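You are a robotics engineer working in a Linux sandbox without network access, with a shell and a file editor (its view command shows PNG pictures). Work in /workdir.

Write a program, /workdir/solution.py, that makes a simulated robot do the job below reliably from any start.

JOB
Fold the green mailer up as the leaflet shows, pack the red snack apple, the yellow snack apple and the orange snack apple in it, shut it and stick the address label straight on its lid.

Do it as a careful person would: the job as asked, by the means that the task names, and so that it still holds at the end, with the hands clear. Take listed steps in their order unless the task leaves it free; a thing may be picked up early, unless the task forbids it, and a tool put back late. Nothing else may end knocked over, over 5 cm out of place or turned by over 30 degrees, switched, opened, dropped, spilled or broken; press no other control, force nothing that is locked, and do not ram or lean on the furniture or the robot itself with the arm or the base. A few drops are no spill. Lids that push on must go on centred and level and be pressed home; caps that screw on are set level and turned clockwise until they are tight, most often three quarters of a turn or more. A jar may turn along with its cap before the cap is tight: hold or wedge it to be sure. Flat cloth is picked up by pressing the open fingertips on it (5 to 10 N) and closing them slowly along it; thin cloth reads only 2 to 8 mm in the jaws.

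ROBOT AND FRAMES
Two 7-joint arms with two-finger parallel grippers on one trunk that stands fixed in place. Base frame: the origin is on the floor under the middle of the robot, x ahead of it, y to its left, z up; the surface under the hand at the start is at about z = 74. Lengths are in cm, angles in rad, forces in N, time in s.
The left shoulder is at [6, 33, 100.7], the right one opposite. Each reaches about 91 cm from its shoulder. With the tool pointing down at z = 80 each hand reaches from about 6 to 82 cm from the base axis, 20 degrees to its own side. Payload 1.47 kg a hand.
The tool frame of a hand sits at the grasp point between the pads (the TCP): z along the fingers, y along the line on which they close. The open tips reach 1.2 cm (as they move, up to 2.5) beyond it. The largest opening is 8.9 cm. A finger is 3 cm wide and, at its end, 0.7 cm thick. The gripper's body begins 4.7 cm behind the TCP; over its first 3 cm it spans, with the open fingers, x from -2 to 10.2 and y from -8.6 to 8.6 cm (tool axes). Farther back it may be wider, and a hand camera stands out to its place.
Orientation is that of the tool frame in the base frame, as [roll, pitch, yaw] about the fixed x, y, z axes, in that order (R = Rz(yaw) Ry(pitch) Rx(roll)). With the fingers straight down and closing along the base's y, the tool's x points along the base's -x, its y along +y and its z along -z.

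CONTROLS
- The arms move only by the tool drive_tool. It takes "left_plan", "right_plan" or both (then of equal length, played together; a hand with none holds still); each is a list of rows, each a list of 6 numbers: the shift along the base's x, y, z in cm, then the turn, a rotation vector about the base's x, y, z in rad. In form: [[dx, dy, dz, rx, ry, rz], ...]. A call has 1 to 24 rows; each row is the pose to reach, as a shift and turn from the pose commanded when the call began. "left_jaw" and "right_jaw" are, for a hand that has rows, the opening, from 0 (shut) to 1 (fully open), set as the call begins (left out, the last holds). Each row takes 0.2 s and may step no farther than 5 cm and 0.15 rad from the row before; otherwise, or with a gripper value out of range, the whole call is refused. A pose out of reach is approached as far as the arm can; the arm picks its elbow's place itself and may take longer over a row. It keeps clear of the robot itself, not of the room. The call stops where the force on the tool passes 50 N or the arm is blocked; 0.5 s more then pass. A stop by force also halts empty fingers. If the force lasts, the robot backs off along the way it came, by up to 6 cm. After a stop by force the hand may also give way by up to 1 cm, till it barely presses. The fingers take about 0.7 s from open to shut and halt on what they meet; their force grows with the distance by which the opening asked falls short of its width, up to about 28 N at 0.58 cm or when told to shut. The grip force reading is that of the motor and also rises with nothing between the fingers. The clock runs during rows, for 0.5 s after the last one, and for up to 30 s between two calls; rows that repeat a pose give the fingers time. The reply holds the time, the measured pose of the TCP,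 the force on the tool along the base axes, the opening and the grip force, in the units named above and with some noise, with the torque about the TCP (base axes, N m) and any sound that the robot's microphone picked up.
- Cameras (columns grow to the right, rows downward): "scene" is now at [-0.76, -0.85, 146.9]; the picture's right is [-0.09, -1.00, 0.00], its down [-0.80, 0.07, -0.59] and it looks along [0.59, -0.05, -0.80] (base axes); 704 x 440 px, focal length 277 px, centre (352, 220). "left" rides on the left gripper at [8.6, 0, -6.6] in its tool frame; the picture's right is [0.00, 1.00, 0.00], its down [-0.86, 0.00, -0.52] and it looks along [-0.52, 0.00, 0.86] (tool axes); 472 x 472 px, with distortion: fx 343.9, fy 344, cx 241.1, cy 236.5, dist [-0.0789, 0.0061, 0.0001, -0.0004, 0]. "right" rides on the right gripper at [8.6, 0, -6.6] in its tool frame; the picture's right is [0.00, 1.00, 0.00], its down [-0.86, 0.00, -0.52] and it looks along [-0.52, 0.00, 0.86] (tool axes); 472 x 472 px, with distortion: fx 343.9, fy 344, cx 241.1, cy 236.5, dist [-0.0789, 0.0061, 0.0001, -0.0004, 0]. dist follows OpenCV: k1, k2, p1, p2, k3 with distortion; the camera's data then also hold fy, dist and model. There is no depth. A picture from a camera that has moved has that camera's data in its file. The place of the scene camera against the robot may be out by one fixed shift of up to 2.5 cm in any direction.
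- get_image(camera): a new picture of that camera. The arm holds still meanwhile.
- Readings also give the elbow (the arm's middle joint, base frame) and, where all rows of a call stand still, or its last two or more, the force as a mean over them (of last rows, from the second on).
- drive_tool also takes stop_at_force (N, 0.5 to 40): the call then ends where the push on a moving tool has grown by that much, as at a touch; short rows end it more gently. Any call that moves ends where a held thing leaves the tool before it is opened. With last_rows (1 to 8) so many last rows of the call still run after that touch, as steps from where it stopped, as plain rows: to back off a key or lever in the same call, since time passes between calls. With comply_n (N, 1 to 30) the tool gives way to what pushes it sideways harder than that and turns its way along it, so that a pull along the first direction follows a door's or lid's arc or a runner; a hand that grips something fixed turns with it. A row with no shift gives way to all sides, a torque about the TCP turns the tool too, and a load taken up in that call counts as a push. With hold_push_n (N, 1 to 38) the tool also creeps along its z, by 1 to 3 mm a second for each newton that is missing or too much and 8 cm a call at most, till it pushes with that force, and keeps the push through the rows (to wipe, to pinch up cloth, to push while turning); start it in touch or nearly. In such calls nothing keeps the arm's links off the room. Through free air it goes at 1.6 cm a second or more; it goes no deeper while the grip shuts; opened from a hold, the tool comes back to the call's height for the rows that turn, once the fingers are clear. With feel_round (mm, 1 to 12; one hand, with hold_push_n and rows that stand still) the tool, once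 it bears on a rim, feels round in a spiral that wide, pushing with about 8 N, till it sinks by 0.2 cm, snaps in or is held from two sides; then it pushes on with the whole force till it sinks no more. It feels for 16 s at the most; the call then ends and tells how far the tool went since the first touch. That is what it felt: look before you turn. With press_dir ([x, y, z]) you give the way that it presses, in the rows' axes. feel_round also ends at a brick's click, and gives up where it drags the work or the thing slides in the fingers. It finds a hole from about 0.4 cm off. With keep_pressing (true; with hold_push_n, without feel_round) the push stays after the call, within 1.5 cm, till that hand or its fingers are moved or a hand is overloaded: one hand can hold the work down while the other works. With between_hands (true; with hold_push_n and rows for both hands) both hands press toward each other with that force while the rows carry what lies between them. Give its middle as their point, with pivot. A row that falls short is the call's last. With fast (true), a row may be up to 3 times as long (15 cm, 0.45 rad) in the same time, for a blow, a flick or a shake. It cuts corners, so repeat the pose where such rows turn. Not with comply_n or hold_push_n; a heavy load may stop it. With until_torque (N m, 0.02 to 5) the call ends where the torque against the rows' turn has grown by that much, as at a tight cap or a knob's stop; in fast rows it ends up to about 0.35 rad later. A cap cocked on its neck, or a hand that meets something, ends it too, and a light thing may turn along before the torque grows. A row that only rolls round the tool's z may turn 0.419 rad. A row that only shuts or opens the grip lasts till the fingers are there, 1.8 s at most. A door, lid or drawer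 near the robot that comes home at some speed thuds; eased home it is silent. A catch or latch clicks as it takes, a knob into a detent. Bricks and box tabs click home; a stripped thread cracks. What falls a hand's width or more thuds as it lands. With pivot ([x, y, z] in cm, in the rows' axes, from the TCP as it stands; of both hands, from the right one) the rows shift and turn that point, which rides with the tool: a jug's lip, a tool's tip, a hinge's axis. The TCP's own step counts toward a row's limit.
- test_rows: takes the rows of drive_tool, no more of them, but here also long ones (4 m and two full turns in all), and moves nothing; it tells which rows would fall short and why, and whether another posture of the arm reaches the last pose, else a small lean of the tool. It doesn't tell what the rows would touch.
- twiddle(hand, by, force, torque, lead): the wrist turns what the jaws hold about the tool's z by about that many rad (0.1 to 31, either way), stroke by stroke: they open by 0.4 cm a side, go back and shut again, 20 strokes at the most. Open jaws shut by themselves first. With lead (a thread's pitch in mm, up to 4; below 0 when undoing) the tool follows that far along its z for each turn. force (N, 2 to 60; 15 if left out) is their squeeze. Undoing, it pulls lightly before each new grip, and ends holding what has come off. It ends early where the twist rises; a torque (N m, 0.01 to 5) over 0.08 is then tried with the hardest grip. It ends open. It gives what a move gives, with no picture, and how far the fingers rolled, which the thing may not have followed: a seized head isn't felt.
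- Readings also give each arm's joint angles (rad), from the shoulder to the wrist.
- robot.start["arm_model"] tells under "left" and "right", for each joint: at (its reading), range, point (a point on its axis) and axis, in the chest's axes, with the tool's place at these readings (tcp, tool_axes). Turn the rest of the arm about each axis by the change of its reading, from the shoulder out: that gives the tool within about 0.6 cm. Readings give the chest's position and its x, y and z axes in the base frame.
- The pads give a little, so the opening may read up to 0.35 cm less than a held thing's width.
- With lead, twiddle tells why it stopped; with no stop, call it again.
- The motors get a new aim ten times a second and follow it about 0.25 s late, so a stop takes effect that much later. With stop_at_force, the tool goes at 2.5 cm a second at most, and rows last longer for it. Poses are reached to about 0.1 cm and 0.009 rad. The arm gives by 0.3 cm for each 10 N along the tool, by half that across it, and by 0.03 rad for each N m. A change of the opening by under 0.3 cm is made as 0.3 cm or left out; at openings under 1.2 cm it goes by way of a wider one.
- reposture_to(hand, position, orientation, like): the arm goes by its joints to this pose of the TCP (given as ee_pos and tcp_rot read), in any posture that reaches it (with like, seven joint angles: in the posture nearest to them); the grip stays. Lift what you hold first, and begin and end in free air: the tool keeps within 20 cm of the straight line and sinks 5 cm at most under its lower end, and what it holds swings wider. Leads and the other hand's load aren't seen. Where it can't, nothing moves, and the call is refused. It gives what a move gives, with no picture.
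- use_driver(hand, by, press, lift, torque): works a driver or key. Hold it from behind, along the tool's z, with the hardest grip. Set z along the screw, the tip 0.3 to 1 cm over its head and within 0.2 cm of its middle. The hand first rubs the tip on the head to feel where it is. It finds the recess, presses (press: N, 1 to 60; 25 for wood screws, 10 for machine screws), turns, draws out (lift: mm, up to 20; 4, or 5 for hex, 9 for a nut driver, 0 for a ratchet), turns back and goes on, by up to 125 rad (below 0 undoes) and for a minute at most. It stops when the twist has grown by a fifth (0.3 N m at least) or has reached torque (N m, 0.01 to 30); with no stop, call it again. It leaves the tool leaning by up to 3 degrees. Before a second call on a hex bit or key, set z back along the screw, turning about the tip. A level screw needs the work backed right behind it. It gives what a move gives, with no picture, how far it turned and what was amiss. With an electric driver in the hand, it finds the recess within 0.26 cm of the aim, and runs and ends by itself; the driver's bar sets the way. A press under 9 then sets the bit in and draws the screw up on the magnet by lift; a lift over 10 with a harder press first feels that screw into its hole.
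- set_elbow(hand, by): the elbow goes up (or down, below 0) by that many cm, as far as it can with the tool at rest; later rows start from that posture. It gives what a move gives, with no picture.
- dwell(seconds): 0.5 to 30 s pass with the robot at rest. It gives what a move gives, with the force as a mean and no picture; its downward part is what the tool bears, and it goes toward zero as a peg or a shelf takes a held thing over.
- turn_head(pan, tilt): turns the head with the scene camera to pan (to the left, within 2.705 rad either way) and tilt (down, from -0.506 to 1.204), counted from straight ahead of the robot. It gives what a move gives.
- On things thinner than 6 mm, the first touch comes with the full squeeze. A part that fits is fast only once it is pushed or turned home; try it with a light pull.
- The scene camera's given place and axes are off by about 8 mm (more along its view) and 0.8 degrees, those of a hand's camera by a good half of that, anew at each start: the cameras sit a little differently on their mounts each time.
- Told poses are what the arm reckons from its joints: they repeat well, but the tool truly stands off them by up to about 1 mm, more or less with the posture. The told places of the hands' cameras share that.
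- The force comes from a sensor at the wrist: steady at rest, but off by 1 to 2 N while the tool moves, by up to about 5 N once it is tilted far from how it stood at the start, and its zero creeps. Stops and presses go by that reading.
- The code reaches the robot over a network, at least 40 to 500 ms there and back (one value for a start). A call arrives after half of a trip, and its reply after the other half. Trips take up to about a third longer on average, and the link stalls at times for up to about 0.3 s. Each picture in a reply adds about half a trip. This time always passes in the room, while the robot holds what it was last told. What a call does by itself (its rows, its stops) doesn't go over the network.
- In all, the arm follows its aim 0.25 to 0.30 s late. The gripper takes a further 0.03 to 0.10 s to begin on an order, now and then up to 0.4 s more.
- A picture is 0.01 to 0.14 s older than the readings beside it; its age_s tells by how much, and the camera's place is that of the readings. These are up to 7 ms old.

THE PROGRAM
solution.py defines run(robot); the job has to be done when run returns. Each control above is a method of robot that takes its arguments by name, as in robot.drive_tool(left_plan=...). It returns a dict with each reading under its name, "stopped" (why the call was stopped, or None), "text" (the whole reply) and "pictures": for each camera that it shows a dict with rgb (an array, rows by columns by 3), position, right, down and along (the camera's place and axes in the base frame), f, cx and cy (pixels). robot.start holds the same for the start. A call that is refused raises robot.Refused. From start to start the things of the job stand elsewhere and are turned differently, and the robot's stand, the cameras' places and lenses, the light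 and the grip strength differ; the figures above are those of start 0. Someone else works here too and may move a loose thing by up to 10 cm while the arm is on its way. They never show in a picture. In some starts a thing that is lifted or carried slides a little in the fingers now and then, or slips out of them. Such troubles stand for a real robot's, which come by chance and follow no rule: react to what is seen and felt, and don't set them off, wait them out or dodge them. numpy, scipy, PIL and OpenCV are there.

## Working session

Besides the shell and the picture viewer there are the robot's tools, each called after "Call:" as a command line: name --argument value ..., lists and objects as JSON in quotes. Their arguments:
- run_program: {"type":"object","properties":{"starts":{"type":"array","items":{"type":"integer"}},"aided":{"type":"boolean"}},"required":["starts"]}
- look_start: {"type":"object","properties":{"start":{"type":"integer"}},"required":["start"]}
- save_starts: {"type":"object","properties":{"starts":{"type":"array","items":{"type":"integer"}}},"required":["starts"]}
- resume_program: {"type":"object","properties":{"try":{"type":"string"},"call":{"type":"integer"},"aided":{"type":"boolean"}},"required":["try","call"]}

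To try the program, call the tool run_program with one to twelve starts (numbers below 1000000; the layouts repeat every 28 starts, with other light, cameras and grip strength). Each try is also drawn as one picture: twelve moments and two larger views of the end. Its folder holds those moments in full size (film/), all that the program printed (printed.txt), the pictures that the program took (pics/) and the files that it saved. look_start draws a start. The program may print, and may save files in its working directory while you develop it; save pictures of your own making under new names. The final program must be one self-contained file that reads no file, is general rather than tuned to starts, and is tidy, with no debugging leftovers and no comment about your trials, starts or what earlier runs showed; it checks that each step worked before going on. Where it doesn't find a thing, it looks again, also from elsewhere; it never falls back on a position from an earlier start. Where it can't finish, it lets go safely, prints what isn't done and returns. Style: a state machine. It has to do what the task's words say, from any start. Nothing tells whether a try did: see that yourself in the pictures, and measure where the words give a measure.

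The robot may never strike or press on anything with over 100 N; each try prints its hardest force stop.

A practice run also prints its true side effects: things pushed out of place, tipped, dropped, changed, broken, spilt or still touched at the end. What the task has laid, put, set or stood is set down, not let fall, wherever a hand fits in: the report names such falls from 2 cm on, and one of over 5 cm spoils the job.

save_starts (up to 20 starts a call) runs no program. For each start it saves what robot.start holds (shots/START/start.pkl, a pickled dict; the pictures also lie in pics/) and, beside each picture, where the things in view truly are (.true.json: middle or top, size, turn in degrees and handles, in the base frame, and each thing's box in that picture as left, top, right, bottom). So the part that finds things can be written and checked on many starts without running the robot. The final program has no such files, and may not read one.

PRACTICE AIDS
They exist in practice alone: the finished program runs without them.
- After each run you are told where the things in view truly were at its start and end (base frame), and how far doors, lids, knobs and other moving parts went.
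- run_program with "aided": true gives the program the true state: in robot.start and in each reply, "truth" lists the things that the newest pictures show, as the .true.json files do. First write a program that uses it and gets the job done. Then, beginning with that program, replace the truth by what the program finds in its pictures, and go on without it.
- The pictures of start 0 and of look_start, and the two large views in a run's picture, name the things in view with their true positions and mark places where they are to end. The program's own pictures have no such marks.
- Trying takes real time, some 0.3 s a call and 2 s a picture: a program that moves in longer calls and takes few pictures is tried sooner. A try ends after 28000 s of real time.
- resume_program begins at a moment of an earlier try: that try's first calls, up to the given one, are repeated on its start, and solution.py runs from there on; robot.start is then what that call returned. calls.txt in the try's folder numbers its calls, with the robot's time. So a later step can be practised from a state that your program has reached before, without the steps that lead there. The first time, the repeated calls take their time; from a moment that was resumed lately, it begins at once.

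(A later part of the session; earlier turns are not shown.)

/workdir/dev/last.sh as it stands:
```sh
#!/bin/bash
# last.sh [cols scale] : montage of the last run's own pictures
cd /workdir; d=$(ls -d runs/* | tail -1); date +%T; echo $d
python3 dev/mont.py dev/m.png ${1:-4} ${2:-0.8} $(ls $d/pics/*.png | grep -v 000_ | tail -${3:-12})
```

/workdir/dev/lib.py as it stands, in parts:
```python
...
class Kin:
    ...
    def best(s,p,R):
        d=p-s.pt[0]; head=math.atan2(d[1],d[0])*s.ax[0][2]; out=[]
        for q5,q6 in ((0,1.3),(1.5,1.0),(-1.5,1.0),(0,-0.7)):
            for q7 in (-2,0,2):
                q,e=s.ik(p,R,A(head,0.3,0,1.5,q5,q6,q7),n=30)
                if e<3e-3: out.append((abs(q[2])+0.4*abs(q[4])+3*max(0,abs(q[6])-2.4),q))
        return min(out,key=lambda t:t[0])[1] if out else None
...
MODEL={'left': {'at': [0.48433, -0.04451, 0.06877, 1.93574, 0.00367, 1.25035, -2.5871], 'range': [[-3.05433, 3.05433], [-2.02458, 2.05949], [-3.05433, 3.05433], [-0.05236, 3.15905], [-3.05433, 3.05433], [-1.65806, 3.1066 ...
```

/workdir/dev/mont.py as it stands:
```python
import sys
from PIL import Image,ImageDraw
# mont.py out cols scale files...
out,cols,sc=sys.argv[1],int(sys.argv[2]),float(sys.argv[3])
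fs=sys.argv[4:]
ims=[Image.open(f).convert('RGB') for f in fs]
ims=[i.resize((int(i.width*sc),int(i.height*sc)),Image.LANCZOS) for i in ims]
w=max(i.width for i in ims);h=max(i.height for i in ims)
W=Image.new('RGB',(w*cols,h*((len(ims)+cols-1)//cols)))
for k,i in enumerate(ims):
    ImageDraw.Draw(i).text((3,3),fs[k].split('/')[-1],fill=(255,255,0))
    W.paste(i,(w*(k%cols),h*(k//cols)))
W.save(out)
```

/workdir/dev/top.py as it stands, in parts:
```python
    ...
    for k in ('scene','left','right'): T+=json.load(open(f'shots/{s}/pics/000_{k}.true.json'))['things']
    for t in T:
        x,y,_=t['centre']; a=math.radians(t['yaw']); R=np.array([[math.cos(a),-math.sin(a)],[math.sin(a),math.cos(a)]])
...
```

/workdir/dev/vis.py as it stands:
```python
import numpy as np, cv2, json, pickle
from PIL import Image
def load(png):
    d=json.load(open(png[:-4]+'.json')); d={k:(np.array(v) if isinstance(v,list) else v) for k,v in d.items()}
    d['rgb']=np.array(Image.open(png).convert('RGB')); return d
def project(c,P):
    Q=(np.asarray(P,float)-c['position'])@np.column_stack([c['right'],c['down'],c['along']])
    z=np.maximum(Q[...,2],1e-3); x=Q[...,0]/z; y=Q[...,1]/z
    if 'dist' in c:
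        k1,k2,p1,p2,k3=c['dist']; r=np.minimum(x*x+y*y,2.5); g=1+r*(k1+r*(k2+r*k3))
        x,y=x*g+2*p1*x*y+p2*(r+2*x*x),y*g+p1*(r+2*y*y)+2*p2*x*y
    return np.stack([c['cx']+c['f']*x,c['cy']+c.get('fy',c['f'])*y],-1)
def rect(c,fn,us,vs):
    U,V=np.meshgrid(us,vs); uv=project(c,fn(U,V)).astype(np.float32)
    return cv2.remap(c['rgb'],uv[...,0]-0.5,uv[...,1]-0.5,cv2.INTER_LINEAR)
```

View /workdir/dev/m.png

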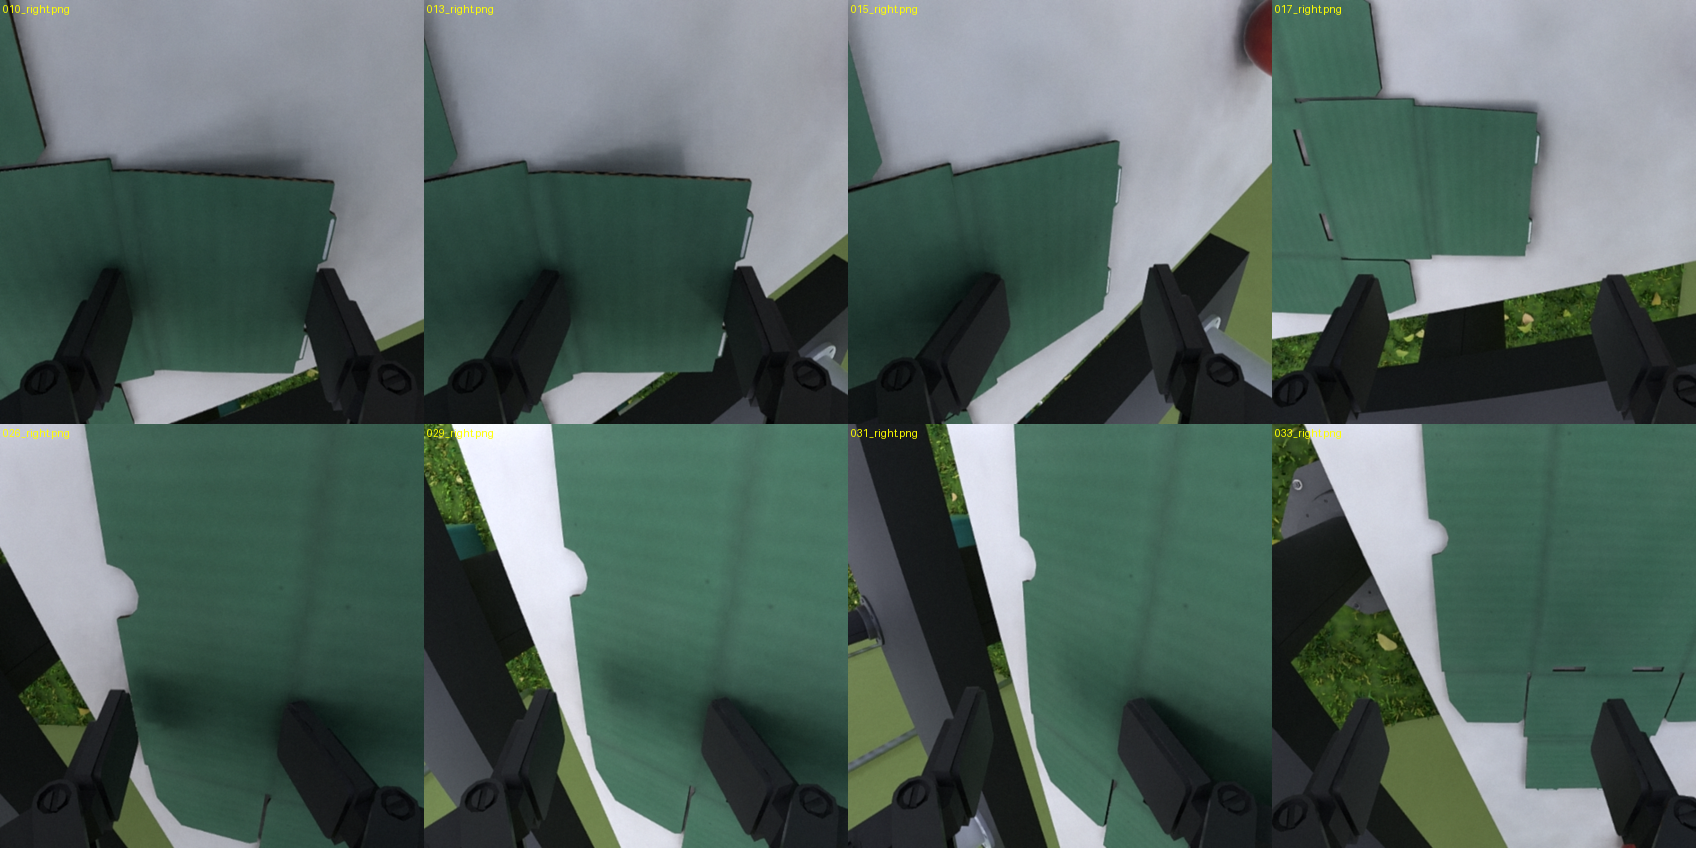

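```bash
cd /workdir; sed -i "s/    for t in T:/    for t in T:\n        if 'centre' not in t: continue/" dev/top.py; python3 dev/top.py && echo ok
```

```text
Traceback (most recent call last):
  File "/workdir/dev/top.py", line 16, in <module>
    x,y,_=t['centre']; a=math.radians(t['yaw']); R=np.array([[math.cos(a),-math.sin(a)],[math.sin(a),math.cos(a)]])
                                      ~^^^^^^^
KeyError: 'yaw'
```

```bash
cd /workdir; sed -i "s/t\['yaw'\]/t.get('yaw',0)/" dev/top.py; python3 dev/top.py && echo ok
```

```text
ok
```

View /workdir/dev/m.png

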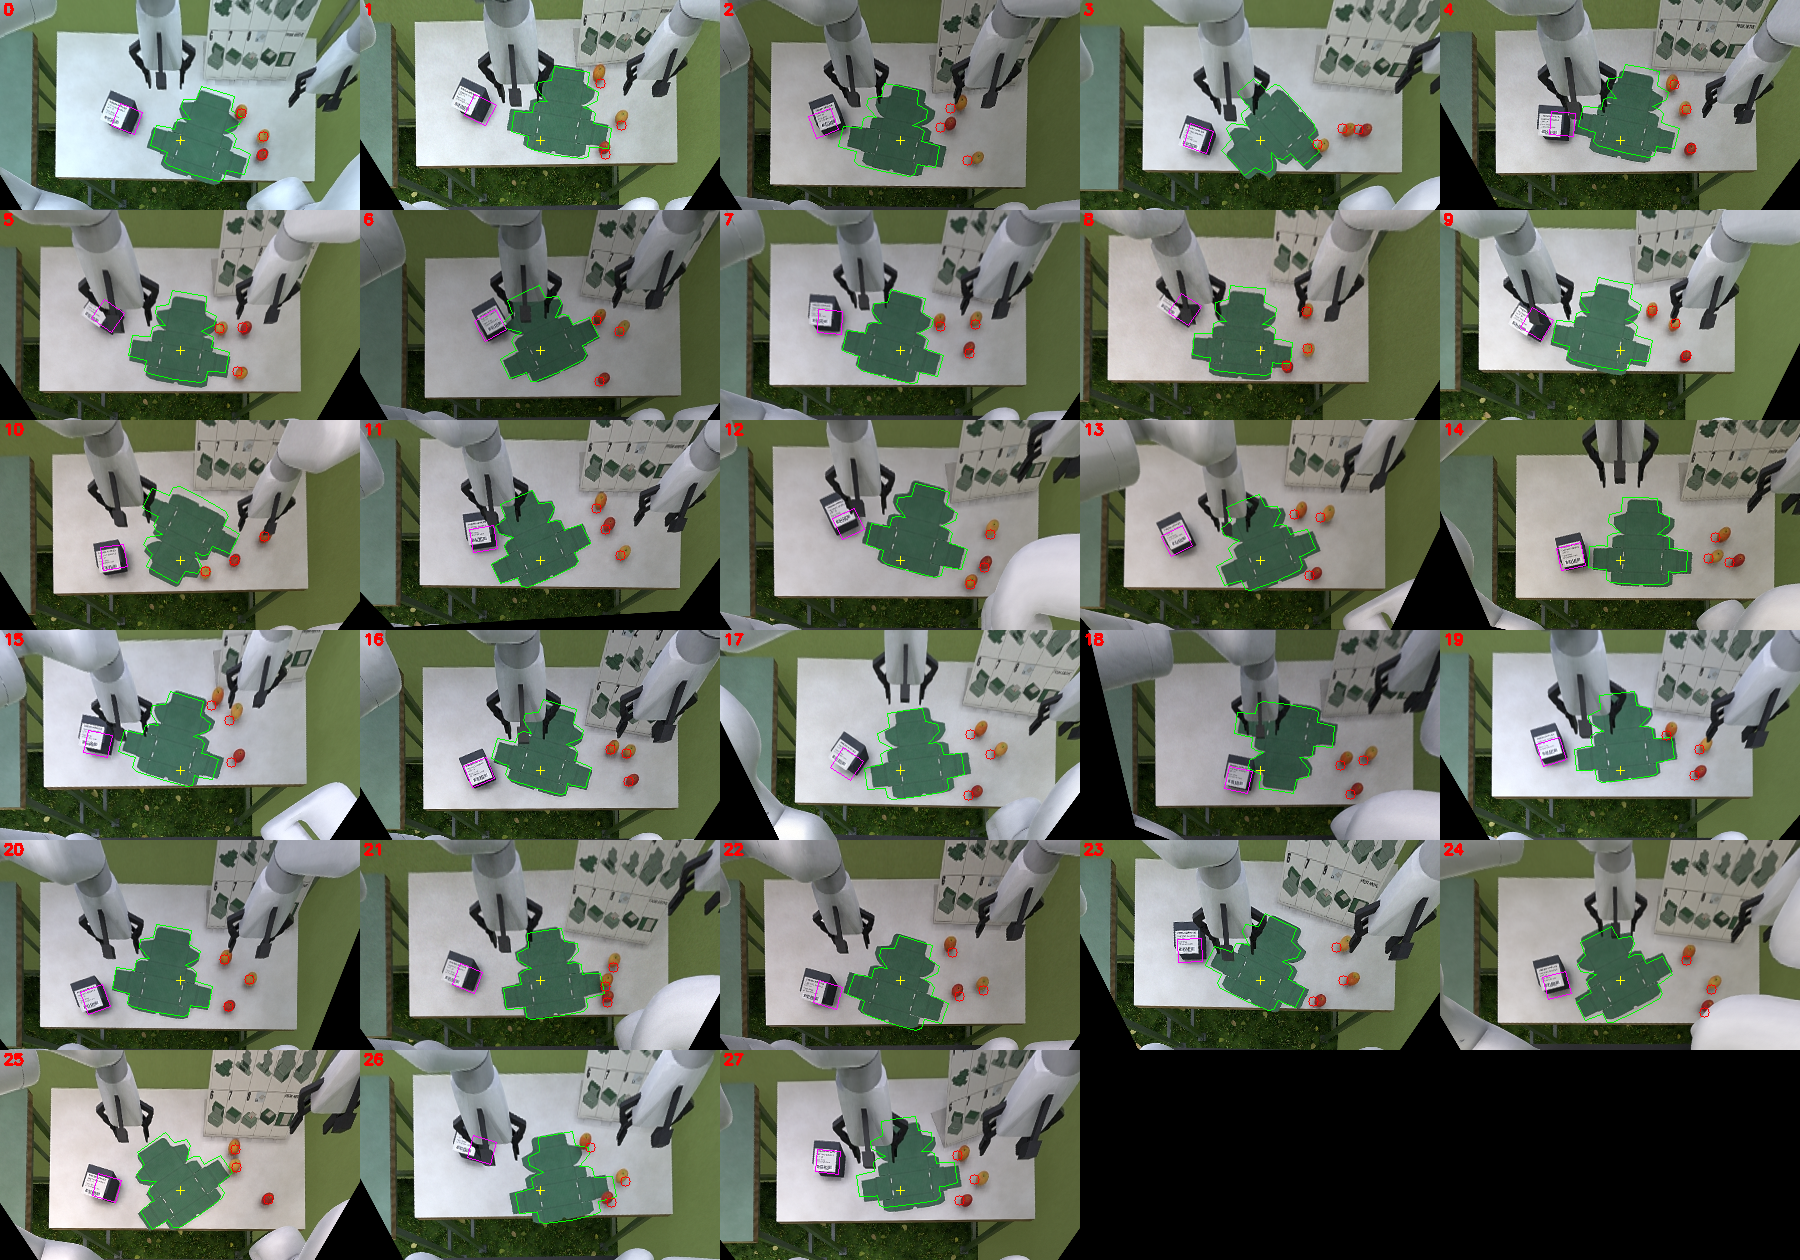

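```bash
cd /workdir
python3 - <<'EOF'
src=open('dev/lib.py').read()
model=[l for l in src.split('\n') if l.startswith('MODEL=')][0]
open('dev/model.py','w').write(model+'\n')
EOF
cat > dev/lib2.py <<'EOF'
import math
import numpy as np
from scipy.spatial.transform import Rotation as Rot
np.set_printoptions(precision=2, suppress=True, linewidth=160)
A = lambda *v: np.array(v, float)
X, Y, UP = np.eye(3)
OPEN = 8.89
HANDS = ('left', 'right')
sin = lambda d: math.sin(math.radians(d))
cos = lambda d: math.cos(math.radians(d))
class Trouble(Exception): pass
def unit(v): v=np.asarray(v,float); return v/np.linalg.norm(v)
def rot(axis, deg): return Rot.from_rotvec(unit(axis)*math.radians(deg)).as_matrix()
def aim(z, x):
    z=unit(z); x=np.asarray(x,float); x=unit(x-z*(x@z)); return np.column_stack([x,np.cross(z,x),z])
def tip_len(gap):
    s=(gap/2-0.9)/5.5
    return 5.5*math.sqrt(1-s*s)-2.99
def turn_between(R0,R1): return Rot.from_matrix(R1@R0.T).as_rotvec()
class Frame:
    def __init__(s,x,y,yaw,z=74.0):
        s.o=A(x,y,z); s.yaw=yaw; s.R=rot(UP,yaw)
    def p(s,v): return s.o+s.R@np.asarray(v,float)
    def d(s,v): return s.R@np.asarray(v,float)
    def inv(s,p): return s.R.T@(p-s.o)
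    def pose(s,point,z,x,gap=0.0,pad=None):
        R=aim(z,x); p=np.asarray(point,float)-R[:,2]*tip_len(gap)
        if pad is not None: p=p-R[:,1]*np.sign(R[:,1]@pad)*gap/2
        return s.p(p),s.R@R
class Kin:
    def __init__(s,model,chest):
        s.at=A(*model['at']); s.lim=np.array(model['range']); s.pt=np.array(model['point'])+chest
        s.ax=np.array([unit(a) for a in model['axis']]); s.p0=A(*model['tcp'])+chest; s.R0=np.array(model['tool_axes']).T
    def fk(s,q):
        R=np.eye(3); t=np.zeros(3); pts=[]; axs=[]
        Rs=Rot.from_rotvec(s.ax*(q-s.at)[:,None]).as_matrix()
        for i in range(7):
            pts.append(R@s.pt[i]+t); axs.append(R@s.ax[i])
            t=t+R@(s.pt[i]-Rs[i]@s.pt[i]); R=R@Rs[i]
        return R@s.p0+t,R@s.R0,np.array(pts),np.array(axs)
    def ik(s,p,R,q,pull=0.0,n=4,free=False):
        lo,hi=s.lim[:,0]+0.03,s.lim[:,1]-0.03
        if free: lo[6],hi[6]=-9,9
        for it in range(n+1):
            p1,R1,pts,axs=s.fk(q)
            e=np.r_[(p-p1)/30,turn_between(R1,R)]
            if it==n: break
            J=np.r_[np.cross(axs,p1-pts).T/30,axs.T]
            Jp=J.T@np.linalg.inv(J@J.T+1e-3*np.eye(6))
            g=np.zeros(7); g[2]=-q[2]
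            dq=Jp@e+(pull if it<n-3 else 0)*(g-Jp@(J@g))
            q=np.clip(q+dq/max(1,np.abs(dq).max()/0.4),lo,hi)
        return q,np.linalg.norm(e)
    def follow(s,q,poses):
        out=[]; worst=0
        for p,R in poses:
            q,e=s.ik(p,R,q,n=3,free=True); out.append(q); worst=max(worst,e)
        return np.array(out),worst
def lerp(a,b,step,turn):
    (p0,R0),(p1,R1)=a,b; rv=turn_between(R0,R1)
    n=max(1,math.ceil(max(np.linalg.norm(p1-p0)/step,np.linalg.norm(rv)/turn)-1e-6))
    return [(p0+(p1-p0)*k/n,Rot.from_rotvec(rv*k/n).as_matrix()@R0) for k in range(1,n+1)]
class Bot:
    def __init__(s, robot):
        s.r=robot; s.last=robot.start; s.cmd={}; s.truth={}
        for h in HANDS: s.sync(h)
        s.note(robot.start); s.K={h:Kin(m,A(0,0,100.7)) for h,m in robot.start.get('arm_model',MODEL).items() if h in HANDS}
    def note(s,rep):
        for t in rep.get('truth',[]) or []: s.truth[t['name']]=t
    def meas(s,h): return A(*s.last[h+'_ee_pos']), Rot.from_euler('xyz',s.last[h+'_tcp_rot']).as_matrix()
    def force(s,h): return A(*s.last[h+'_wrist_force'])
    def gap(s,h): return s.last[h+'_finger_gap']
    def q(s,h): return A(*s.last[h+'_joint angles'])
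    def tip(s,h): p,R=s.meas(h); return p+R[:,2]*tip_len(s.gap(h))
    def sync(s,h): s.cmd[h]=s.meas(h)
    def rows(s,plans,gaps=None,**opt):
        n=max(len(v) for v in plans.values())
        plans={h:list(v)+[v[-1]]*(n-len(v)) for h,v in plans.items()}
        for i in range(0,n,24):
            kw=dict(opt)
            for h,v in plans.items():
                p0,R0=s.cmd[h]
                kw[h+'_plan']=[[float(c) for c in np.r_[p-p0,turn_between(R0,R)]] for p,R in v[i:i+24]]
                if gaps and gaps.get(h) is not None and i==0: kw[h+'_jaw']=float(min(1,max(0,gaps[h]/OPEN)))
            s.last=s.r.drive_tool(**kw); s.note(s.last)
            for h,v in plans.items():
                s.cmd[h]=v[i:i+24][-1]
                if s.last['stopped'] or 'hold_push_n' in opt or 'comply_n' in opt: s.sync(h)
                elif np.linalg.norm(s.meas(h)[0]-s.cmd[h][0])>2 or np.linalg.norm(turn_between(s.meas(h)[1],s.cmd[h][1]))>0.1:
                    raise Trouble(f'{h} fell short q={s.q(h)} '+s.last['text'][:500])
            snd=[l for l in s.last['text'].split('\n') if 'sound' in l.lower() or 'click' in l]
            if snd: print('  SOUND',snd)
            if s.last['stopped']:
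                if 'stop_at_force' not in opt: print('  STOP',s.last['stopped'][:90])
                break
        return s.last['stopped']
    def path(s,h,way,step=3.0,turn=0.14):
        out=[s.cmd[h]]
        for p,R in way: out+=lerp(out[-1],(p,out[-1][1] if R is None else R),step,turn)
        return out[1:]
    def go(s,h,way,gap=None,step=3.0,turn=0.14,**opt):
        return s.rows({h:s.path(h,way,step,turn)},{h:gap},**opt)
    def shift(s,h,d,**k): return s.go(h,[(s.cmd[h][0]+np.asarray(d,float),None)],**k)
    def jaw(s,h,gap,n=1): return s.rows({h:[s.cmd[h]]*n},{h:gap})
    def route(s,h,pose,via=()):
        p0,R0=s.cmd[h]; p1,R1=pose
        pts=np.array([p0,*via,p1]); run=np.r_[0,np.cumsum(np.linalg.norm(np.diff(pts,axis=0),axis=1))]
        axis=np.cross(R0[:,2],R1[:,2]); swing=axis/max(np.linalg.norm(axis),1e-9)*math.acos(np.clip(R0[:,2]@R1[:,2],-1,1))
        Rs=R0.T@Rot.from_rotvec(swing).as_matrix().T@R1; twist=math.atan2(Rs[1,0],Rs[0,0]); best=None
        for tw in (twist,twist-math.copysign(2*math.pi,twist)):
            n=max(1,math.ceil(max(run[-1]/4.6,math.hypot(np.linalg.norm(swing),tw)/0.145)))
            out=[(A(*[np.interp(t*run[-1],run,pts[:,i]) for i in range(3)]),Rot.from_rotvec(swing*t).as_matrix()@R0@rot(UP,math.degrees(tw*t))) for t in np.arange(1,n+1)/n]
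            qs,err=s.K[h].follow(s.q(h),out); cost=max(np.abs(qs[:,6]).max(),2.9)+10*err
            if best is None or cost<best[0]-0.05: best=(cost,out)
            if cost<3.0: break
        return best[1]
    def travel(s,h,pose,via=(),gap=None): return s.rows({h:s.route(h,pose,via)},{h:gap})
    def pic(s,c):
        rep=s.r.get_image(camera=c); s.note(rep); s.seen=rep.get('truth',[]); return rep['pictures'][c]
    def say(s,tag,F,*hands):
        print(f"{tag} t={s.last['time']}",*[f"{h[0]}: tip={F.inv(s.tip(h))} F={np.round(F.R.T@s.force(h),1)} g={s.gap(h)}" for h in hands])
    def angles(s,tag='',cams=('scene',)):
        d={}
        for c in cams:
            s.pic(c)
            for t in s.seen:
                if 'now' in t: d[t['name'][13:].replace('right','R').replace('left','L').replace(' wall','')]=t['now']
                if t['name']=='green mailer': d['M']=(*t['centre'],t['yaw'],t['tilt'])
        print('ANG',tag,' '.join(f'{k}={v}' for k,v in d.items() if k=='M' or abs(v)>0.9))
        return d
    def frame(s,cams=('scene',),tag=''):
        s.angles(tag,cams); m=s.truth['green mailer']
        return Frame(m['centre'][0],m['centre'][1],m['yaw'])
EOF
cat > dev/ops.py <<'EOF'
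def cage(b,F,G):
    def P(F,s,x,z,y=13.3): return F.pose((s*x,y,z),-UP,s*X)
    side={'left':-1,'right':1}
    b.rows({h:b.route(h,P(F,s,15,10,14)) for h,s in side.items()},{h:0 for h in HANDS})
    b.rows({h:b.path(h,[P(F,s,15,1,14),P(F,s,15,0.1,14)]) for h,s in side.items()})
    b.rows({h:b.path(h,[P(F,s,13.3,0.0)],0.6) for h,s in side.items()}); b.say('in',F,*HANDS)
    b.rows({h:b.path(h,[P(F,s,11.3,0.0,13.1)],0.15) for h,s in side.items()},stop_at_force=4); b.say('seat',F,*HANDS)
    rel={h:(F.inv(b.cmd[h][0]),F.R.T@b.cmd[h][1]) for h in HANDS}
    n=int(max(np.linalg.norm(G.o-F.o)/1.2,abs(G.yaw-F.yaw)/3))+1
    Fs=[Frame(*(F.o+(G.o-F.o)*t)[:2],F.yaw+(G.yaw-F.yaw)*t) for t in np.arange(1,n+1)/n]
    b.rows({h:[(f.p(rel[h][0]),f.R@rel[h][1]) for f in Fs] for h in HANDS}); b.say('moved',G,*HANDS)
    b.rows({h:b.path(h,[P(G,s,13.6,0.2,13.6),P(G,s,14,8,13.6)]) for h,s in side.items()})
def hold(b,h,F,point,z,x,depth=0.75):
    b.go(h,[F.pose(A(*point,1.0),z,x)])
    b.go(h,[F.pose(A(*point,0.3-depth),z,x)],step=0.4)
def back_wall(b,F):
    L=lambda y,z:F.pose((-6,y,z),-UP,-Y)
    def T(th,tilt,gap,x=6.0,r=21.5,lean=0):
        d=A(0,cos(th),sin(th)); n=A(0,-sin(th),cos(th))
        z=(-X*cos(lean)-d*sin(lean))*cos(tilt)-n*sin(tilt)
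        return F.pose(A(x,5.9,0.15)+r*d-(0.15*n if gap>1 else 0),z,d,gap,-n if gap>1 else None)
    b.rows({'left':b.route('left',L(-11.8,4)),'right':b.route('right',T(6,25,OPEN,x=13),[F.p((22,22,14))])},{'left':0,'right':OPEN})
    b.go('left',[L(-11.8,0.5)]); b.go('left',[L(-11.8,-1.1)],step=0.3)
    b.angles('seesaw',('right',))
    b.go('right',[T(6,25,OPEN)])
    b.go('left',[L(-11.8,1.5)],step=0.5); b.go('left',[L(-11.8,4),L(0,4)])
    hold(b,'left',F,(-6,0),-UP,-Y); b.say('held',F,*HANDS); b.angles('held',('right',))
    b.go('right',[T(t,np.interp(t,(6,30),(25,0)),OPEN,lean=np.interp(t,(25,85),(0,35))) for t in range(10,86,5)]); b.say('85',F,*HANDS)
    print(b.q('right'))
    b.angles('85',('right','scene'))
    for g in (5,2): b.go('right',[T(85,0,g,lean=35)],gap=g)
    b.go('right',[T(85,0,0.3,lean=35)],gap=0); b.say('pinch',F,*HANDS)
    b.go('left',[L(0,3),F.pose((-12,-5,12),-UP,-Y),F.pose((-30,-5,16),-UP,-Y)])
    b.go('right',[T(t,0,0.3,lean=35) for t in range(90,131,5)]); b.say('130',F,'right'); print(b.q('right'))
    b.angles('130',('right','scene'))
    b.go('right',[T(t,0,0.3,lean=35) for t in range(125,69,-5)])
    b.jaw('right',6); b.go('right',[T(70,0,0.3,x=14,r=27,lean=35)])
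def run(robot):
    b=Bot(robot)
    F=Frame(48.4,3.6,-105)
    cage(b,F,Frame(39.5,2,-90))
    F=b.frame(('left',),'caged')
    back_wall(b,F)
    F=b.frame(('scene',),'back')
EOF
cat > dev/b.sh <<'EOF'
#!/bin/bash
cd /workdir; cat dev/model.py dev/lib2.py "$@" > solution.py; python3 -m py_compile solution.py; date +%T
EOF
chmod +x dev/b.sh; dev/b.sh dev/ops.py
```

```text
08:35:45
```

Call:
run_program --starts '[7]' --aided true

```text
start 7: the program ran to its end; ended at 62 s after 33 calls; force stops 0; side effects: none; picture: runs/019_start7/film.png
truly, at the start (base frame, cm): green mailer middle [48.4, 3.6, 74.1], turned -105.0 degrees; snack apple middle [48.2, -34.5, 76.5], turned -3.0 degrees; green mailer inside top [48.8, 3.5, 74.3], turned -105.0 degrees; snack apple middle [62.7, -37.9, 76.6], turned -105.0 degrees; snack apple middle [61.9, -20.2, 76.6], turned -143.0 degrees; address label middle [60.8, 35.2, 81.5], turned -94.0 degrees; green mailer front wall middle [39.4, 6.0, 74.1], turned to 0.0 degrees (shut 90.0, open 0.0); green mailer left front ear middle [42.8, 18.2, 74.1], turned to -0.0 degrees (shut 90.0, open 0.0); green mailer left outer wall middle [52.0, 16.9, 74.1], turned to -0.0 degrees (shut 90.0, open 0.0); green mailer back wall middle [57.4, 1.1, 74.1], turned to -0.0 degrees (shut 90.0, open 0.0); green mailer left wall top middle [53.0, 20.5, 74.1], turned to 0.0 degrees (shut 90.0, open 0.0); green mailer left back ear middle [60.6, 13.3, 74.1], turned to 0.0 degrees (shut 90.0, open 0.0); green mailer right inner wall middle [42.8, -17.0, 74.1], turned to 0.0 degrees (shut 90.0, open 0.0); green mailer right front ear middle [36.2, -6.2, 74.1], turned to -0.0 degrees (shut 90.0, open 0.0); green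 mailer left inner wall middle [54.0, 24.1, 74.1], turned to 0.0 degrees (shut 90.0, open 0.0); green mailer right outer wall middle [44.8, -9.7, 74.1], turned to -0.0 degrees (shut 90.0, open 0.0)
truly, at the end (base frame, cm): green mailer middle [37.5, 2.9, 74.1], turned -91.0 degrees; snack apple middle [48.2, -34.5, 76.5], turned -3.0 degrees; green mailer inside top [37.9, 2.9, 74.3], turned -91.0 degrees; snack apple middle [62.7, -37.9, 76.6], turned -105.0 degrees; snack apple middle [61.9, -20.2, 76.6], turned -143.0 degrees; address label middle [60.8, 35.2, 81.5], turned -94.0 degrees; green mailer right lid wing middle [51.2, -9.1, 83.3], turned to 0.0 degrees (shut 90.0, open 0.0); green mailer tuck flap middle [54.8, 2.6, 91.4], turned to -0.6 degrees (shut 90.0, open 0.0); green mailer left inner wall middle [37.9, 24.2, 74.2], turned to 0.0 degrees (shut 90.0, open 0.0); green mailer left wall top middle [37.8, 20.5, 74.2], turned to 0.0 degrees (shut 90.0, open 0.0); green mailer lid middle [51.4, 2.6, 83.3], turned to 33.5 degrees (shut 90.0, open 0.0); green mailer left outer wall middle [37.8, 16.7, 74.2], turned to 0.1 degrees (shut 90.0, open 0.0); green mailer left front ear middle [28.5, 15.6, 74.1], turned to 0.1 degrees (shut 90.0, open 0.0); green mailer left lid wing middle [51.6, 14.4, 83.3], turned to -0.1 degrees (shut 90.0, open 0.0); green mailer left back ear middle [46.4, 15.4, 76.0], turned to 0.1 degrees (shut 90.0, open 0.0); green mailer right back ear middle [46.0, -9.9, 76.0], turned to 0.0 degrees (shut 90.0, open 0.0)
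truly, parts that move: green mailer front wall turns from 90 (shut) to 0 (open) degrees: 0 at the start, -4.3 to 0 on the way, -0.8 at the end; green mailer left front ear turns from 90 (shut) to 0 (open) degrees: -0 at the start, -0 to 0.1 on the way, 0.1 at the end; green mailer left outer wall turns from 90 (shut) to 0 (open) degrees: -0 at the start, -0 to 0.3 on the way, 0.1 at the end; green mailer back wall turns from 90 (shut) to 0 (open) degrees: -0 at the start, -1 to 69.9 on the way, 33.8 at the end; green mailer left wall top turns from 90 (shut) to 0 (open) degrees: 0 at the start, 0 to 0.1 on the way, 0 at the end; green mailer left back ear turns from 90 (shut) to 0 (open) degrees: 0 at the start, 0 to 0.1 on the way, 0.1 at the end; green mailer right inner wall turns from 90 (shut) to 0 (open) degrees: 0 at the start, 0 to 0 on the way, 0 at the end; green mailer right front ear turns from 90 (shut) to 0 (open) degrees: -0 at the start, -0 to 0.5 on the way, 0.5 at the end
in t=11.7 l: tip=[-13.29  13.32   0.03] F=[0.1 0.3 0. ] g=0.0 r: tip=[13.34 13.26  0.06] F=[-0.1  0.2  0.1] g=0.0
seat t=14.1 l: tip=[-12.75  13.17   0.03] F=[-0.4 -0.  -0.1] g=0.0 r: tip=[12.73 13.29  0.06] F=[0.7 0.3 0. ] g=0.0
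moved t=16.4 l: tip=[-12.83  13.2    0.03] F=[-1.4  0.  -0.1] g=0.0 r: tip=[12.7  13.2   0.05] F=[ 1.6 -0.2  0.2] g=0.0
ANG caged M=(40.2, 2.8, 74.2, -90.0, 0)
ANG seesaw M=(39.0, 2.7, 78.0, -90.0, 28) front=-4.3
held t=38.7 l: tip=[-5.9   0.05  0.26] F=[-2.3 -5.1 16.7] g=0.0 r: tip=[ 4.27 26.85  6.18] F=[ 0.4  1.7 -0.3] g=8.88
ANG held M=(37.1, 3.0, 74.1, -90.0, 0) tuck flap=4.3 back=15.6 lid=11.9
85 t=43.9 l: tip=[-5.78  0.13  0.26] F=[-0.9 -4.8 18. ] g=0.0 r: tip=[ 6.    3.43 21.91] F=[ 0.7  1.  -0.1] g=8.88
[ 0.27 -0.08  0.04  2.36  1.21  1.02 -1.98]
ANG 85 M=(37.0, 2.9, 74.1, -91.0, 0) back=68.4 tuck flap=3.7 lid=10.6
pinch t=48.1 l: tip=[-5.78  0.17  0.26] F=[-1.  -3.8 17.1] g=0.0 r: tip=[ 5.98  7.69 21.45] F=[-0.3  0.2  0.4] g=0.33
130 t=54.0 r: tip=[ 5.95 -7.93 16.66] F=[-0.8  0.4  3.1] g=0.33
[ 0.17 -0.68  0.6   3.01  2.25  0.76 -3.06]
ANG 130 M=(34.4, 2.8, 74.2, -90.0, 0) tuck flap=-7.7 lid=74.7 back=64.1
ANG back M=(37.5, 2.9, 74.1, -91.0, 0) lid=33.5
```

```bash
cd /workdir
cat > dev/feas.py <<'EOF'
exec(open('dev/model.py').read()); exec(open('dev/lib2.py').read())
K={h:Kin(m,A(0,0,100.7)) for h,m in MODEL.items()}
def first(k,p,R):
    d=p-k.pt[0]; head=math.atan2(d[1],d[0])*k.ax[0][2]; out=[]
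    for q5,q6 in ((0,1.3),(1.2,1.0),(-1.2,1.0)):
        for q7 in (-2,0,2):
            q,e=k.ik(p,R,A(head,0.2,0,1.7,q5,q6,q7),pull=0.3,n=30)
            if e<3e-3 and q[5]>0: out.append((abs(q[2])+0.4*abs(q[4]),q))
    return min(out,key=lambda t:t[0])[1] if out else None
def check(h,fn,places=((33.7,2),(33.7,-12),(41,-3),(49.7,2),(49.7,-12))):
    for x,y in places:
        way=fn(Frame(x,y,-90)); k=K[h]; q=first(k,*way[0])
        if q is None: print((x,y),'no start'); continue
        qs=[]; w=0
        for a,c in zip(way,way[1:]+way[-1:]):
            for p,R in lerp(a,c,3,0.15):
                q,e=k.ik(p,R,q,pull=0.2,n=6,free=True); qs.append(q); w=max(w,e)
        qs=np.array(qs); print((x,y),f'err={w:.3f}',' '.join(f'J{i+1}[{qs[:,i].min():.1f},{qs[:,i].max():.1f}]' for i in (1,3,4,5,6)))
EOF
cat > /tmp/t.py <<'EOF'
exec(open('dev/feas.py').read())
def T(F,th,tilt,gap,x=6.0,r=21.5,lean=0,roll=None):
    roll=th if roll is None else roll
    d=A(0,cos(roll),sin(roll)); n=A(0,-sin(roll),cos(roll))
    z=(-X*cos(lean)-d*sin(lean))*cos(tilt)-n*sin(tilt)
    return F.pose(A(x,5.9,0.15)+r*A(0,cos(th),sin(th)),z,d,gap,-n)
for lean,rm in ((0,133),(35,90),(50,90),(20,100)):
    print(lean,rm); check('right',lambda F:[T(F,t,np.interp(t,(6,30),(25,0)),5,lean=np.interp(t,(25,85),(0,lean)),roll=min(t,rm)) for t in range(6,134,9)])
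print('hold'); check('left',lambda F:[F.pose((-6,-12,0),-UP,-Y),F.pose((-6.5,-2.5,0),(0.25,0.58,-0.78),-Y),F.pose((-6,1,0),(0,-0.2,-1),-Y)])
EOF
python3 /tmp/t.py
```

```text
0 133
(33.7, 2) err=0.000 J2[-0.1,0.7] J4[1.8,3.0] J5[1.5,1.7] J6[1.2,1.6] J7[-3.8,-1.1]
(33.7, -12) err=0.000 J2[0.0,0.7] J4[1.8,2.9] J5[1.0,1.3] J6[1.3,1.8] J7[-3.8,-1.1]
(41, -3) err=0.000 J2[0.1,0.9] J4[1.5,2.8] J5[1.4,1.5] J6[1.2,1.6] J7[-3.7,-1.0]
(49.7, 2) err=0.000 J2[0.3,1.2] J4[0.9,2.5] J5[1.3,1.6] J6[1.2,1.6] J7[-3.6,-0.7]
(49.7, -12) err=0.000 J2[0.3,1.3] J4[0.9,2.5] J5[1.2,1.4] J6[1.4,1.7] J7[-3.6,-0.7]
35 90
(33.7, 2) err=0.000 J2[-0.8,0.7] J4[1.8,3.1] J5[1.2,1.6] J6[0.7,1.5] J7[-2.0,-1.1]
(33.7, -12) err=0.000 J2[-1.0,0.7] J4[1.8,3.1] J5[0.8,1.3] J6[1.3,1.7] J7[-2.2,-1.1]
(41, -3) err=0.000 J2[-0.6,0.9] J4[1.5,2.9] J5[1.1,1.5] J6[1.0,1.6] J7[-2.2,-1.0]
(49.7, 2) err=0.000 J2[-0.2,1.2] J4[0.9,2.6] J5[1.1,1.5] J6[0.9,1.6] J7[-2.3,-0.7]
(49.7, -12) err=0.000 J2[-0.2,1.3] J4[0.8,2.6] J5[1.0,1.3] J6[1.2,1.8] J7[-2.4,-0.7]
50 90
(33.7, 2) err=0.000 J2[-0.8,0.7] J4[1.8,3.0] J5[0.9,1.6] J6[0.6,1.5] J7[-1.7,-1.1]
(33.7, -12) err=0.000 J2[-1.2,0.7] J4[1.8,3.1] J5[0.7,1.3] J6[1.2,1.7] J7[-1.9,-1.1]
(41, -3) err=0.000 J2[-0.6,0.9] J4[1.5,2.9] J5[0.8,1.5] J6[0.8,1.6] J7[-1.8,-1.0]
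(49.7, 2) err=0.000 J2[-0.2,1.2] J4[0.9,2.6] J5[0.8,1.5] J6[0.7,1.6] J7[-1.9,-0.7]
(49.7, -12) err=0.000 J2[-0.3,1.3] J4[0.7,2.6] J5[0.8,1.3] J6[1.0,1.8] J7[-2.1,-0.7]
20 100
(33.7, 2) err=0.149 J2[-0.7,0.7] J4[1.8,3.1] J5[1.4,1.8] J6[1.0,1.5] J7[-2.6,-1.1]
(33.7, -12) err=0.000 J2[-0.6,0.7] J4[1.8,3.1] J5[0.9,1.3] J6[1.3,1.7] J7[-2.8,-1.1]
(41, -3) err=0.000 J2[-0.4,0.9] J4[1.5,3.0] J5[1.3,1.5] J6[1.2,1.6] J7[-2.7,-1.0]
(49.7, 2) err=0.000 J2[-0.1,1.2] J4[0.9,2.7] J5[1.3,1.6] J6[1.1,1.6] J7[-2.8,-0.7]
(49.7, -12) err=0.000 J2[-0.0,1.3] J4[0.9,2.6] J5[1.2,1.4] J6[1.4,1.7] J7[-2.8,-0.7]
hold
(33.7, 2) err=0.000 J2[-0.1,0.2] J4[2.4,2.9] J5[-2.4,0.1] J6[0.0,0.7] J7[-2.6,0.2]
(33.7, -12) err=0.000 J2[0.2,0.5] J4[2.0,2.5] J5[-1.9,0.1] J6[0.1,0.8] J7[-2.3,-0.0]
(41, -3) err=0.000 J2[0.1,1.0] J4[1.3,2.7] J5[-2.7,-0.2] J6[-1.1,0.3] J7[-2.1,0.3]
(49.7, 2) err=0.000 J2[0.2,0.6] J4[1.9,2.7] J5[-0.3,-0.0] J6[-0.7,0.9] J7[-2.7,-2.1]
(49.7, -12) err=0.000 J2[0.4,0.8] J4[1.5,2.4] J5[-0.5,0.0] J6[-0.4,1.0] J7[-2.5,-1.7]
```

```bash
cd /workdir; python3 - <<'EOF'
s=open('dev/ops.py').read()
i=s.index('def hold(')
s=s[:i]
s=s.replace("b.say('seat',F,*HANDS)","b.say('seat',F,*HANDS); b.angles('seat',('left',))").replace("b.say('moved',G,*HANDS)","b.say('moved',G,*HANDS); b.angles('moved',('left','right'))")
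s+='''def corner(F,point,z,x):
    R=aim(z,x); return F.pose(np.asarray(point,float)+1.3*np.sign(R[2,0])*R[:,0]*min(1,abs(R[2,0])*10),z,x)
def hold(b,h,F,point,z,x,depth=0.75):
    b.go(h,[corner(F,A(*point,1.0),z,x)])
    b.go(h,[corner(F,A(*point,0.3-depth),z,x)],step=0.4)
def back_wall(b,F,edge):
    L=lambda y,z:F.pose((-7,y,z),-UP,-Y)
    def T(th,gap,x=6.0,r=21.5):
        roll=min(th,100); tilt=np.interp(th,(6,30,80,120),(25,0,0,-30)); lean=np.interp(th,(25,85),(0,25))
        d=A(0,cos(roll),sin(roll)); n=A(0,-sin(roll),cos(roll))
        z=(-X*cos(lean)-d*sin(lean))*cos(tilt)-n*sin(tilt)
        return F.pose(A(x,5.9,0.15)+r*A(0,cos(th),sin(th))-0.15*n,z,d,gap,-n)
    b.rows({'left':b.route('left',L(-13.3,4)),'right':b.route('right',T(6,OPEN,x=13),[F.p((22,22,14))])},{'left':0,'right':OPEN})
    lever=edge+12.0
    b.go('left',[L(-13.3,0.6)]); b.go('left',[L(-13.3,0.3-lever*sin(15.5))],step=0.3)
    b.angles('seesaw',('right',))
    b.go('right',[T(6,OPEN)])
    b.go('left',[L(-13.3,1.5)],step=0.5)
    z=(0.15,0.6,-0.79)
    b.travel('left',corner(F,(-8,-3,3),z,-Y),[L(-13.3,4)[0]])
    hold(b,'left',F,(-8,-3),z,-Y,0.85); b.say('held',F,*HANDS); b.angles('held',('right',)); print(b.q('left'))
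    b.go('right',[T(t,OPEN) for t in range(10,41,5)])
    b.go('right',[T(t,5) for t in range(45,134,4)],gap=5); b.say('133',F,*HANDS); print(b.q('right'))
    b.angles('133',('right','scene'))
    b.go('right',[T(t,5) for t in range(128,62,-5)]+[T(63,5,x=12,r=27)])
def front_wall(b,F):
    g=4.5; z=A(0,sin(35),-cos(35))
    def Q(th,s=1.5):
        d=A(0,-cos(th),sin(th)); n=A(0,-sin(th),-cos(th))
        e=A(5,-5.9,0.15)+6.9*d+0.15*n
        return F.pose(e-s*(A(0,-cos(55),sin(55)) if th<55 else d),z,X,g,-Y)
    P=lambda y,zz:F.pose((5,y,zz),z,X,g,-Y)
    zl=(0,-0.2,-1)
    b.go('left',[corner(F,(-8,-3,2),(0.15,0.6,-0.79),-Y)])
    b.rows({'left':b.route('left',corner(F,(-7,1,2),zl,-Y)),'right':b.route('right',P(-15,8),[F.p((24,5,22))])},{'right':g})
    hold(b,'left',F,(-7,1),zl,-Y)
    b.go('right',[P(-15,-1.2),Q(0)],step=2); b.say('under',F,*HANDS)
    b.go('right',[Q(t) for t in range(5,126,5)]); b.say('125',F,*HANDS)
    b.angles('125',('right',))
    b.go('right',[Q(t) for t in range(115,54,-10)]+[Q(55,-6)])
def run(robot):
    b=Bot(robot)
    F=Frame(48.4,3.6,-105)
    cage(b,F,Frame(39.5,2,-90))
    F=b.frame(('left',),'caged')
    back_wall(b,F,32.5-F.o[0])
    F=b.frame(('scene',),'back')
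    front_wall(b,F)
    F=b.frame(('scene','right'),'front')
'''
open('dev/ops.py','w').write(s)
EOF
dev/b.sh dev/ops.py
```

```text
08:42:03
```

Call:
run_program --starts '[7]' --aided true

```text
start 7: the program crashed; ended at 63 s after 33 calls; force stops 0; side effects: apple mailer is still touched; picture: runs/020_start7/film.png
truly, at the start (base frame, cm): green mailer middle [48.4, 3.6, 74.1], turned -105.0 degrees; snack apple middle [48.2, -34.5, 76.5], turned -3.0 degrees; green mailer inside top [48.8, 3.5, 74.3], turned -105.0 degrees; snack apple middle [62.7, -37.9, 76.6], turned -105.0 degrees; snack apple middle [61.9, -20.2, 76.6], turned -143.0 degrees; address label middle [60.8, 35.2, 81.5], turned -94.0 degrees; green mailer front wall middle [39.4, 6.0, 74.1], turned to 0.0 degrees (shut 90.0, open 0.0); green mailer left front ear middle [42.8, 18.2, 74.1], turned to -0.0 degrees (shut 90.0, open 0.0); green mailer left outer wall middle [52.0, 16.9, 74.1], turned to -0.0 degrees (shut 90.0, open 0.0); green mailer back wall middle [57.4, 1.1, 74.1], turned to -0.0 degrees (shut 90.0, open 0.0); green mailer left wall top middle [53.0, 20.5, 74.1], turned to 0.0 degrees (shut 90.0, open 0.0); green mailer left back ear middle [60.6, 13.3, 74.1], turned to 0.0 degrees (shut 90.0, open 0.0); green mailer right inner wall middle [42.8, -17.0, 74.1], turned to 0.0 degrees (shut 90.0, open 0.0); green mailer right front ear middle [36.2, -6.2, 74.1], turned to -0.0 degrees (shut 90.0, open 0.0); green mailer left inner wall middle [54.0, 24.1, 74.1], turned to 0.0 degrees (shut 90.0, open 0.0); green mailer right outer wall middle [44.8, -9.7, 74.1], turned to -0.0 degrees (shut 90.0, open 0.0)
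truly, at the end (base frame, cm): green mailer middle [39.7, 2.5, 74.1], turned -92.0 degrees; snack apple middle [48.2, -34.5, 76.5], turned -3.0 degrees; green mailer inside top [40.1, 2.5, 74.3], turned -92.0 degrees; snack apple middle [62.7, -37.9, 76.6], turned -105.0 degrees; snack apple middle [61.9, -20.2, 76.6], turned -143.0 degrees; address label middle [60.8, 35.2, 81.5], turned -94.0 degrees; green mailer left outer wall middle [40.2, 16.3, 74.2], turned to 0.3 degrees (shut 90.0, open 0.0); green mailer left back ear middle [47.8, 14.9, 76.9], turned to 0.1 degrees (shut 90.0, open 0.0); green mailer back wall middle [47.5, 2.3, 77.1], turned to 57.1 degrees (shut 90.0, open 0.0); green mailer left wall top middle [40.3, 20.1, 74.2], turned to -0.3 degrees (shut 90.0, open 0.0); green mailer left front ear middle [30.9, 15.4, 74.2], turned to 0.1 degrees (shut 90.0, open 0.0); green mailer front wall middle [30.4, 2.8, 74.2], turned to 1.2 degrees (shut 90.0, open 0.0); green mailer right front ear middle [30.1, -9.8, 74.2], turned to 0.6 degrees (shut 90.0, open 0.0); green mailer left inner wall middle [40.4, 23.8, 74.2], turned to -0.2 degrees (shut 90.0, open 0.0); green mailer left lid wing middle [52.8, 13.9, 84.8], turned to 0.1 degrees (shut 90.0, open 0.0); green mailer lid middle [52.4, 2.1, 84.8], turned to 0.8 degrees (shut 90.0, open 0.0)
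truly, parts that move: green mailer front wall turns from 90 (shut) to 0 (open) degrees: 0 at the start, -3.7 to 1.2 on the way, 1.2 at the end; green mailer left front ear turns from 90 (shut) to 0 (open) degrees: -0 at the start, -0 to 0.1 on the way, 0.1 at the end; green mailer left outer wall turns from 90 (shut) to 0 (open) degrees: -0 at the start, -0 to 0.3 on the way, 0.3 at the end; green mailer back wall turns from 90 (shut) to 0 (open) degrees: -0 at the start, -0.6 to 121.7 on the way, 57.1 at the end; green mailer left wall top turns from 90 (shut) to 0 (open) degrees: 0 at the start, -0.3 to 0 on the way, -0.3 at the end; green mailer left back ear turns from 90 (shut) to 0 (open) degrees: 0 at the start, 0 to 0.2 on the way, 0.1 at the end; green mailer right inner wall turns from 90 (shut) to 0 (open) degrees: 0 at the start, 0 to 0 on the way, 0 at the end; green mailer right front ear turns from 90 (shut) to 0 (open) degrees: -0 at the start, -0 to 0.6 on the way, 0.6 at the end
in t=11.7 l: tip=[-13.29  13.32   0.03] F=[0.1 0.3 0. ] g=0.0 r: tip=[13.34 13.26  0.06] F=[-0.1  0.2  0.1] g=0.0
seat t=14.1 l: tip=[-12.75  13.17   0.03] F=[-0.4 -0.  -0.1] g=0.0 r: tip=[12.73 13.29  0.06] F=[0.7 0.3 0. ] g=0.0
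ANG seat M=(48.5, 3.3, 74.1, -104.0, 0)
moved t=16.9 l: tip=[-12.78  13.2    0.01] F=[-1.7  0.  -0.2] g=0.0 r: tip=[12.74 13.14  0.06] F=[ 1.1 -0.   0.6] g=0.0
ANG moved M=(39.6, 1.8, 74.2, -90.0, 0)
ANG caged M=(40.1, 2.7, 74.2, -90.0, 0)
ANG seesaw M=(39.8, 2.7, 76.1, -90.0, 13) front=-3.7
held t=39.0 l: tip=[-8.12 -1.84  1.18] F=[-5.5 -6.8 22.8] g=0.0 r: tip=[ 4.15 26.79  6.19] F=[ 0.5  0.5 -0.6] g=8.88
ANG held M=(40.0, 2.8, 74.1, -90.0, 0) front=1.2 lid=4.0 back=5.6
[ 0.48  0.07  0.16  2.69 -2.35  0.36 -0.15]
133 t=46.9 l: tip=[-7.98 -1.8   1.19] F=[-2.8 -7.8 18.8] g=0.0 r: tip=[ 7.38 -9.98 16.2 ] F=[-0.5  8.4 13.5] g=5.25
[ 0.21 -0.05  0.03  2.54  1.11  1.34 -2.69]
ANG 133 M=(39.7, 2.5, 74.1, -91.0, 0) tuck flap=14.1 front=1.2 back=121.7 lid=11.0
ANG back M=(39.7, 2.5, 74.1, -92.0, 0) front=1.2 back=58.0 tuck flap=1.4
Traceback (most recent call last):
  File "solution.py", line 194, in run
    front_wall(b,F)
    ~~~~~~~~~~^^^^^
  File "solution.py", line 183, in front_wall
    b.go('right',[P(-15,-1.2),Q(0)],step=2); b.say('under',F,*HANDS)
    ~~~~^^^^^^^^^^^^^^^^^^^^^^^^^^^^^^^^^^^
  File "solution.py", line 103, in go
    return s.rows({h:s.path(h,way,step,turn)},{h:gap},**opt)
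           ~~~~~~^^^^^^^^^^^^^^^^^^^^^^^^^^^^^^^^^^^^^^^^^^^
  File "solution.py", line 91, in rows
    raise Trouble(f'{h} fell short q={s.q(h)} '+s.last['text'][:500])
<run_path>.Trouble: right fell short q=[ 3.06  2.05 -1.62  2.65  1.5   1.47  2.02] time: 62.7
left_ee_pos: [40.32, 9.39, 76.92]
left_tcp_rot: [-3.138, -0.187, 3.101]
left_wrist_force: [-6.0, 3.7, 19.4]
left_moment: [0.08, 0.0, 0.03]
left_finger_gap: 0.0
left_gripper_force: 21.2
left_joint angles: [0.168, 0.311, 0.393, 2.295, -0.035, 0.721, -2.601]
left_elbow: [19.0, 28.8, 127.11]
right_ee_pos: [24.99, -1.86, 84.3]
right_tcp_rot: [-2.529, 0.003, -1.602]
right_wrist_force: [0.0, 0.2, 0.2]
right_moment: [-0.04, 0.04, -0.02]
right_finger_gap: 4.47
right_gripper_force: 0.0
right_jo
```

```bash
cd /workdir; dev/last.sh 5 0.7 13
```

```text
08:45:29
runs/020_start7
```

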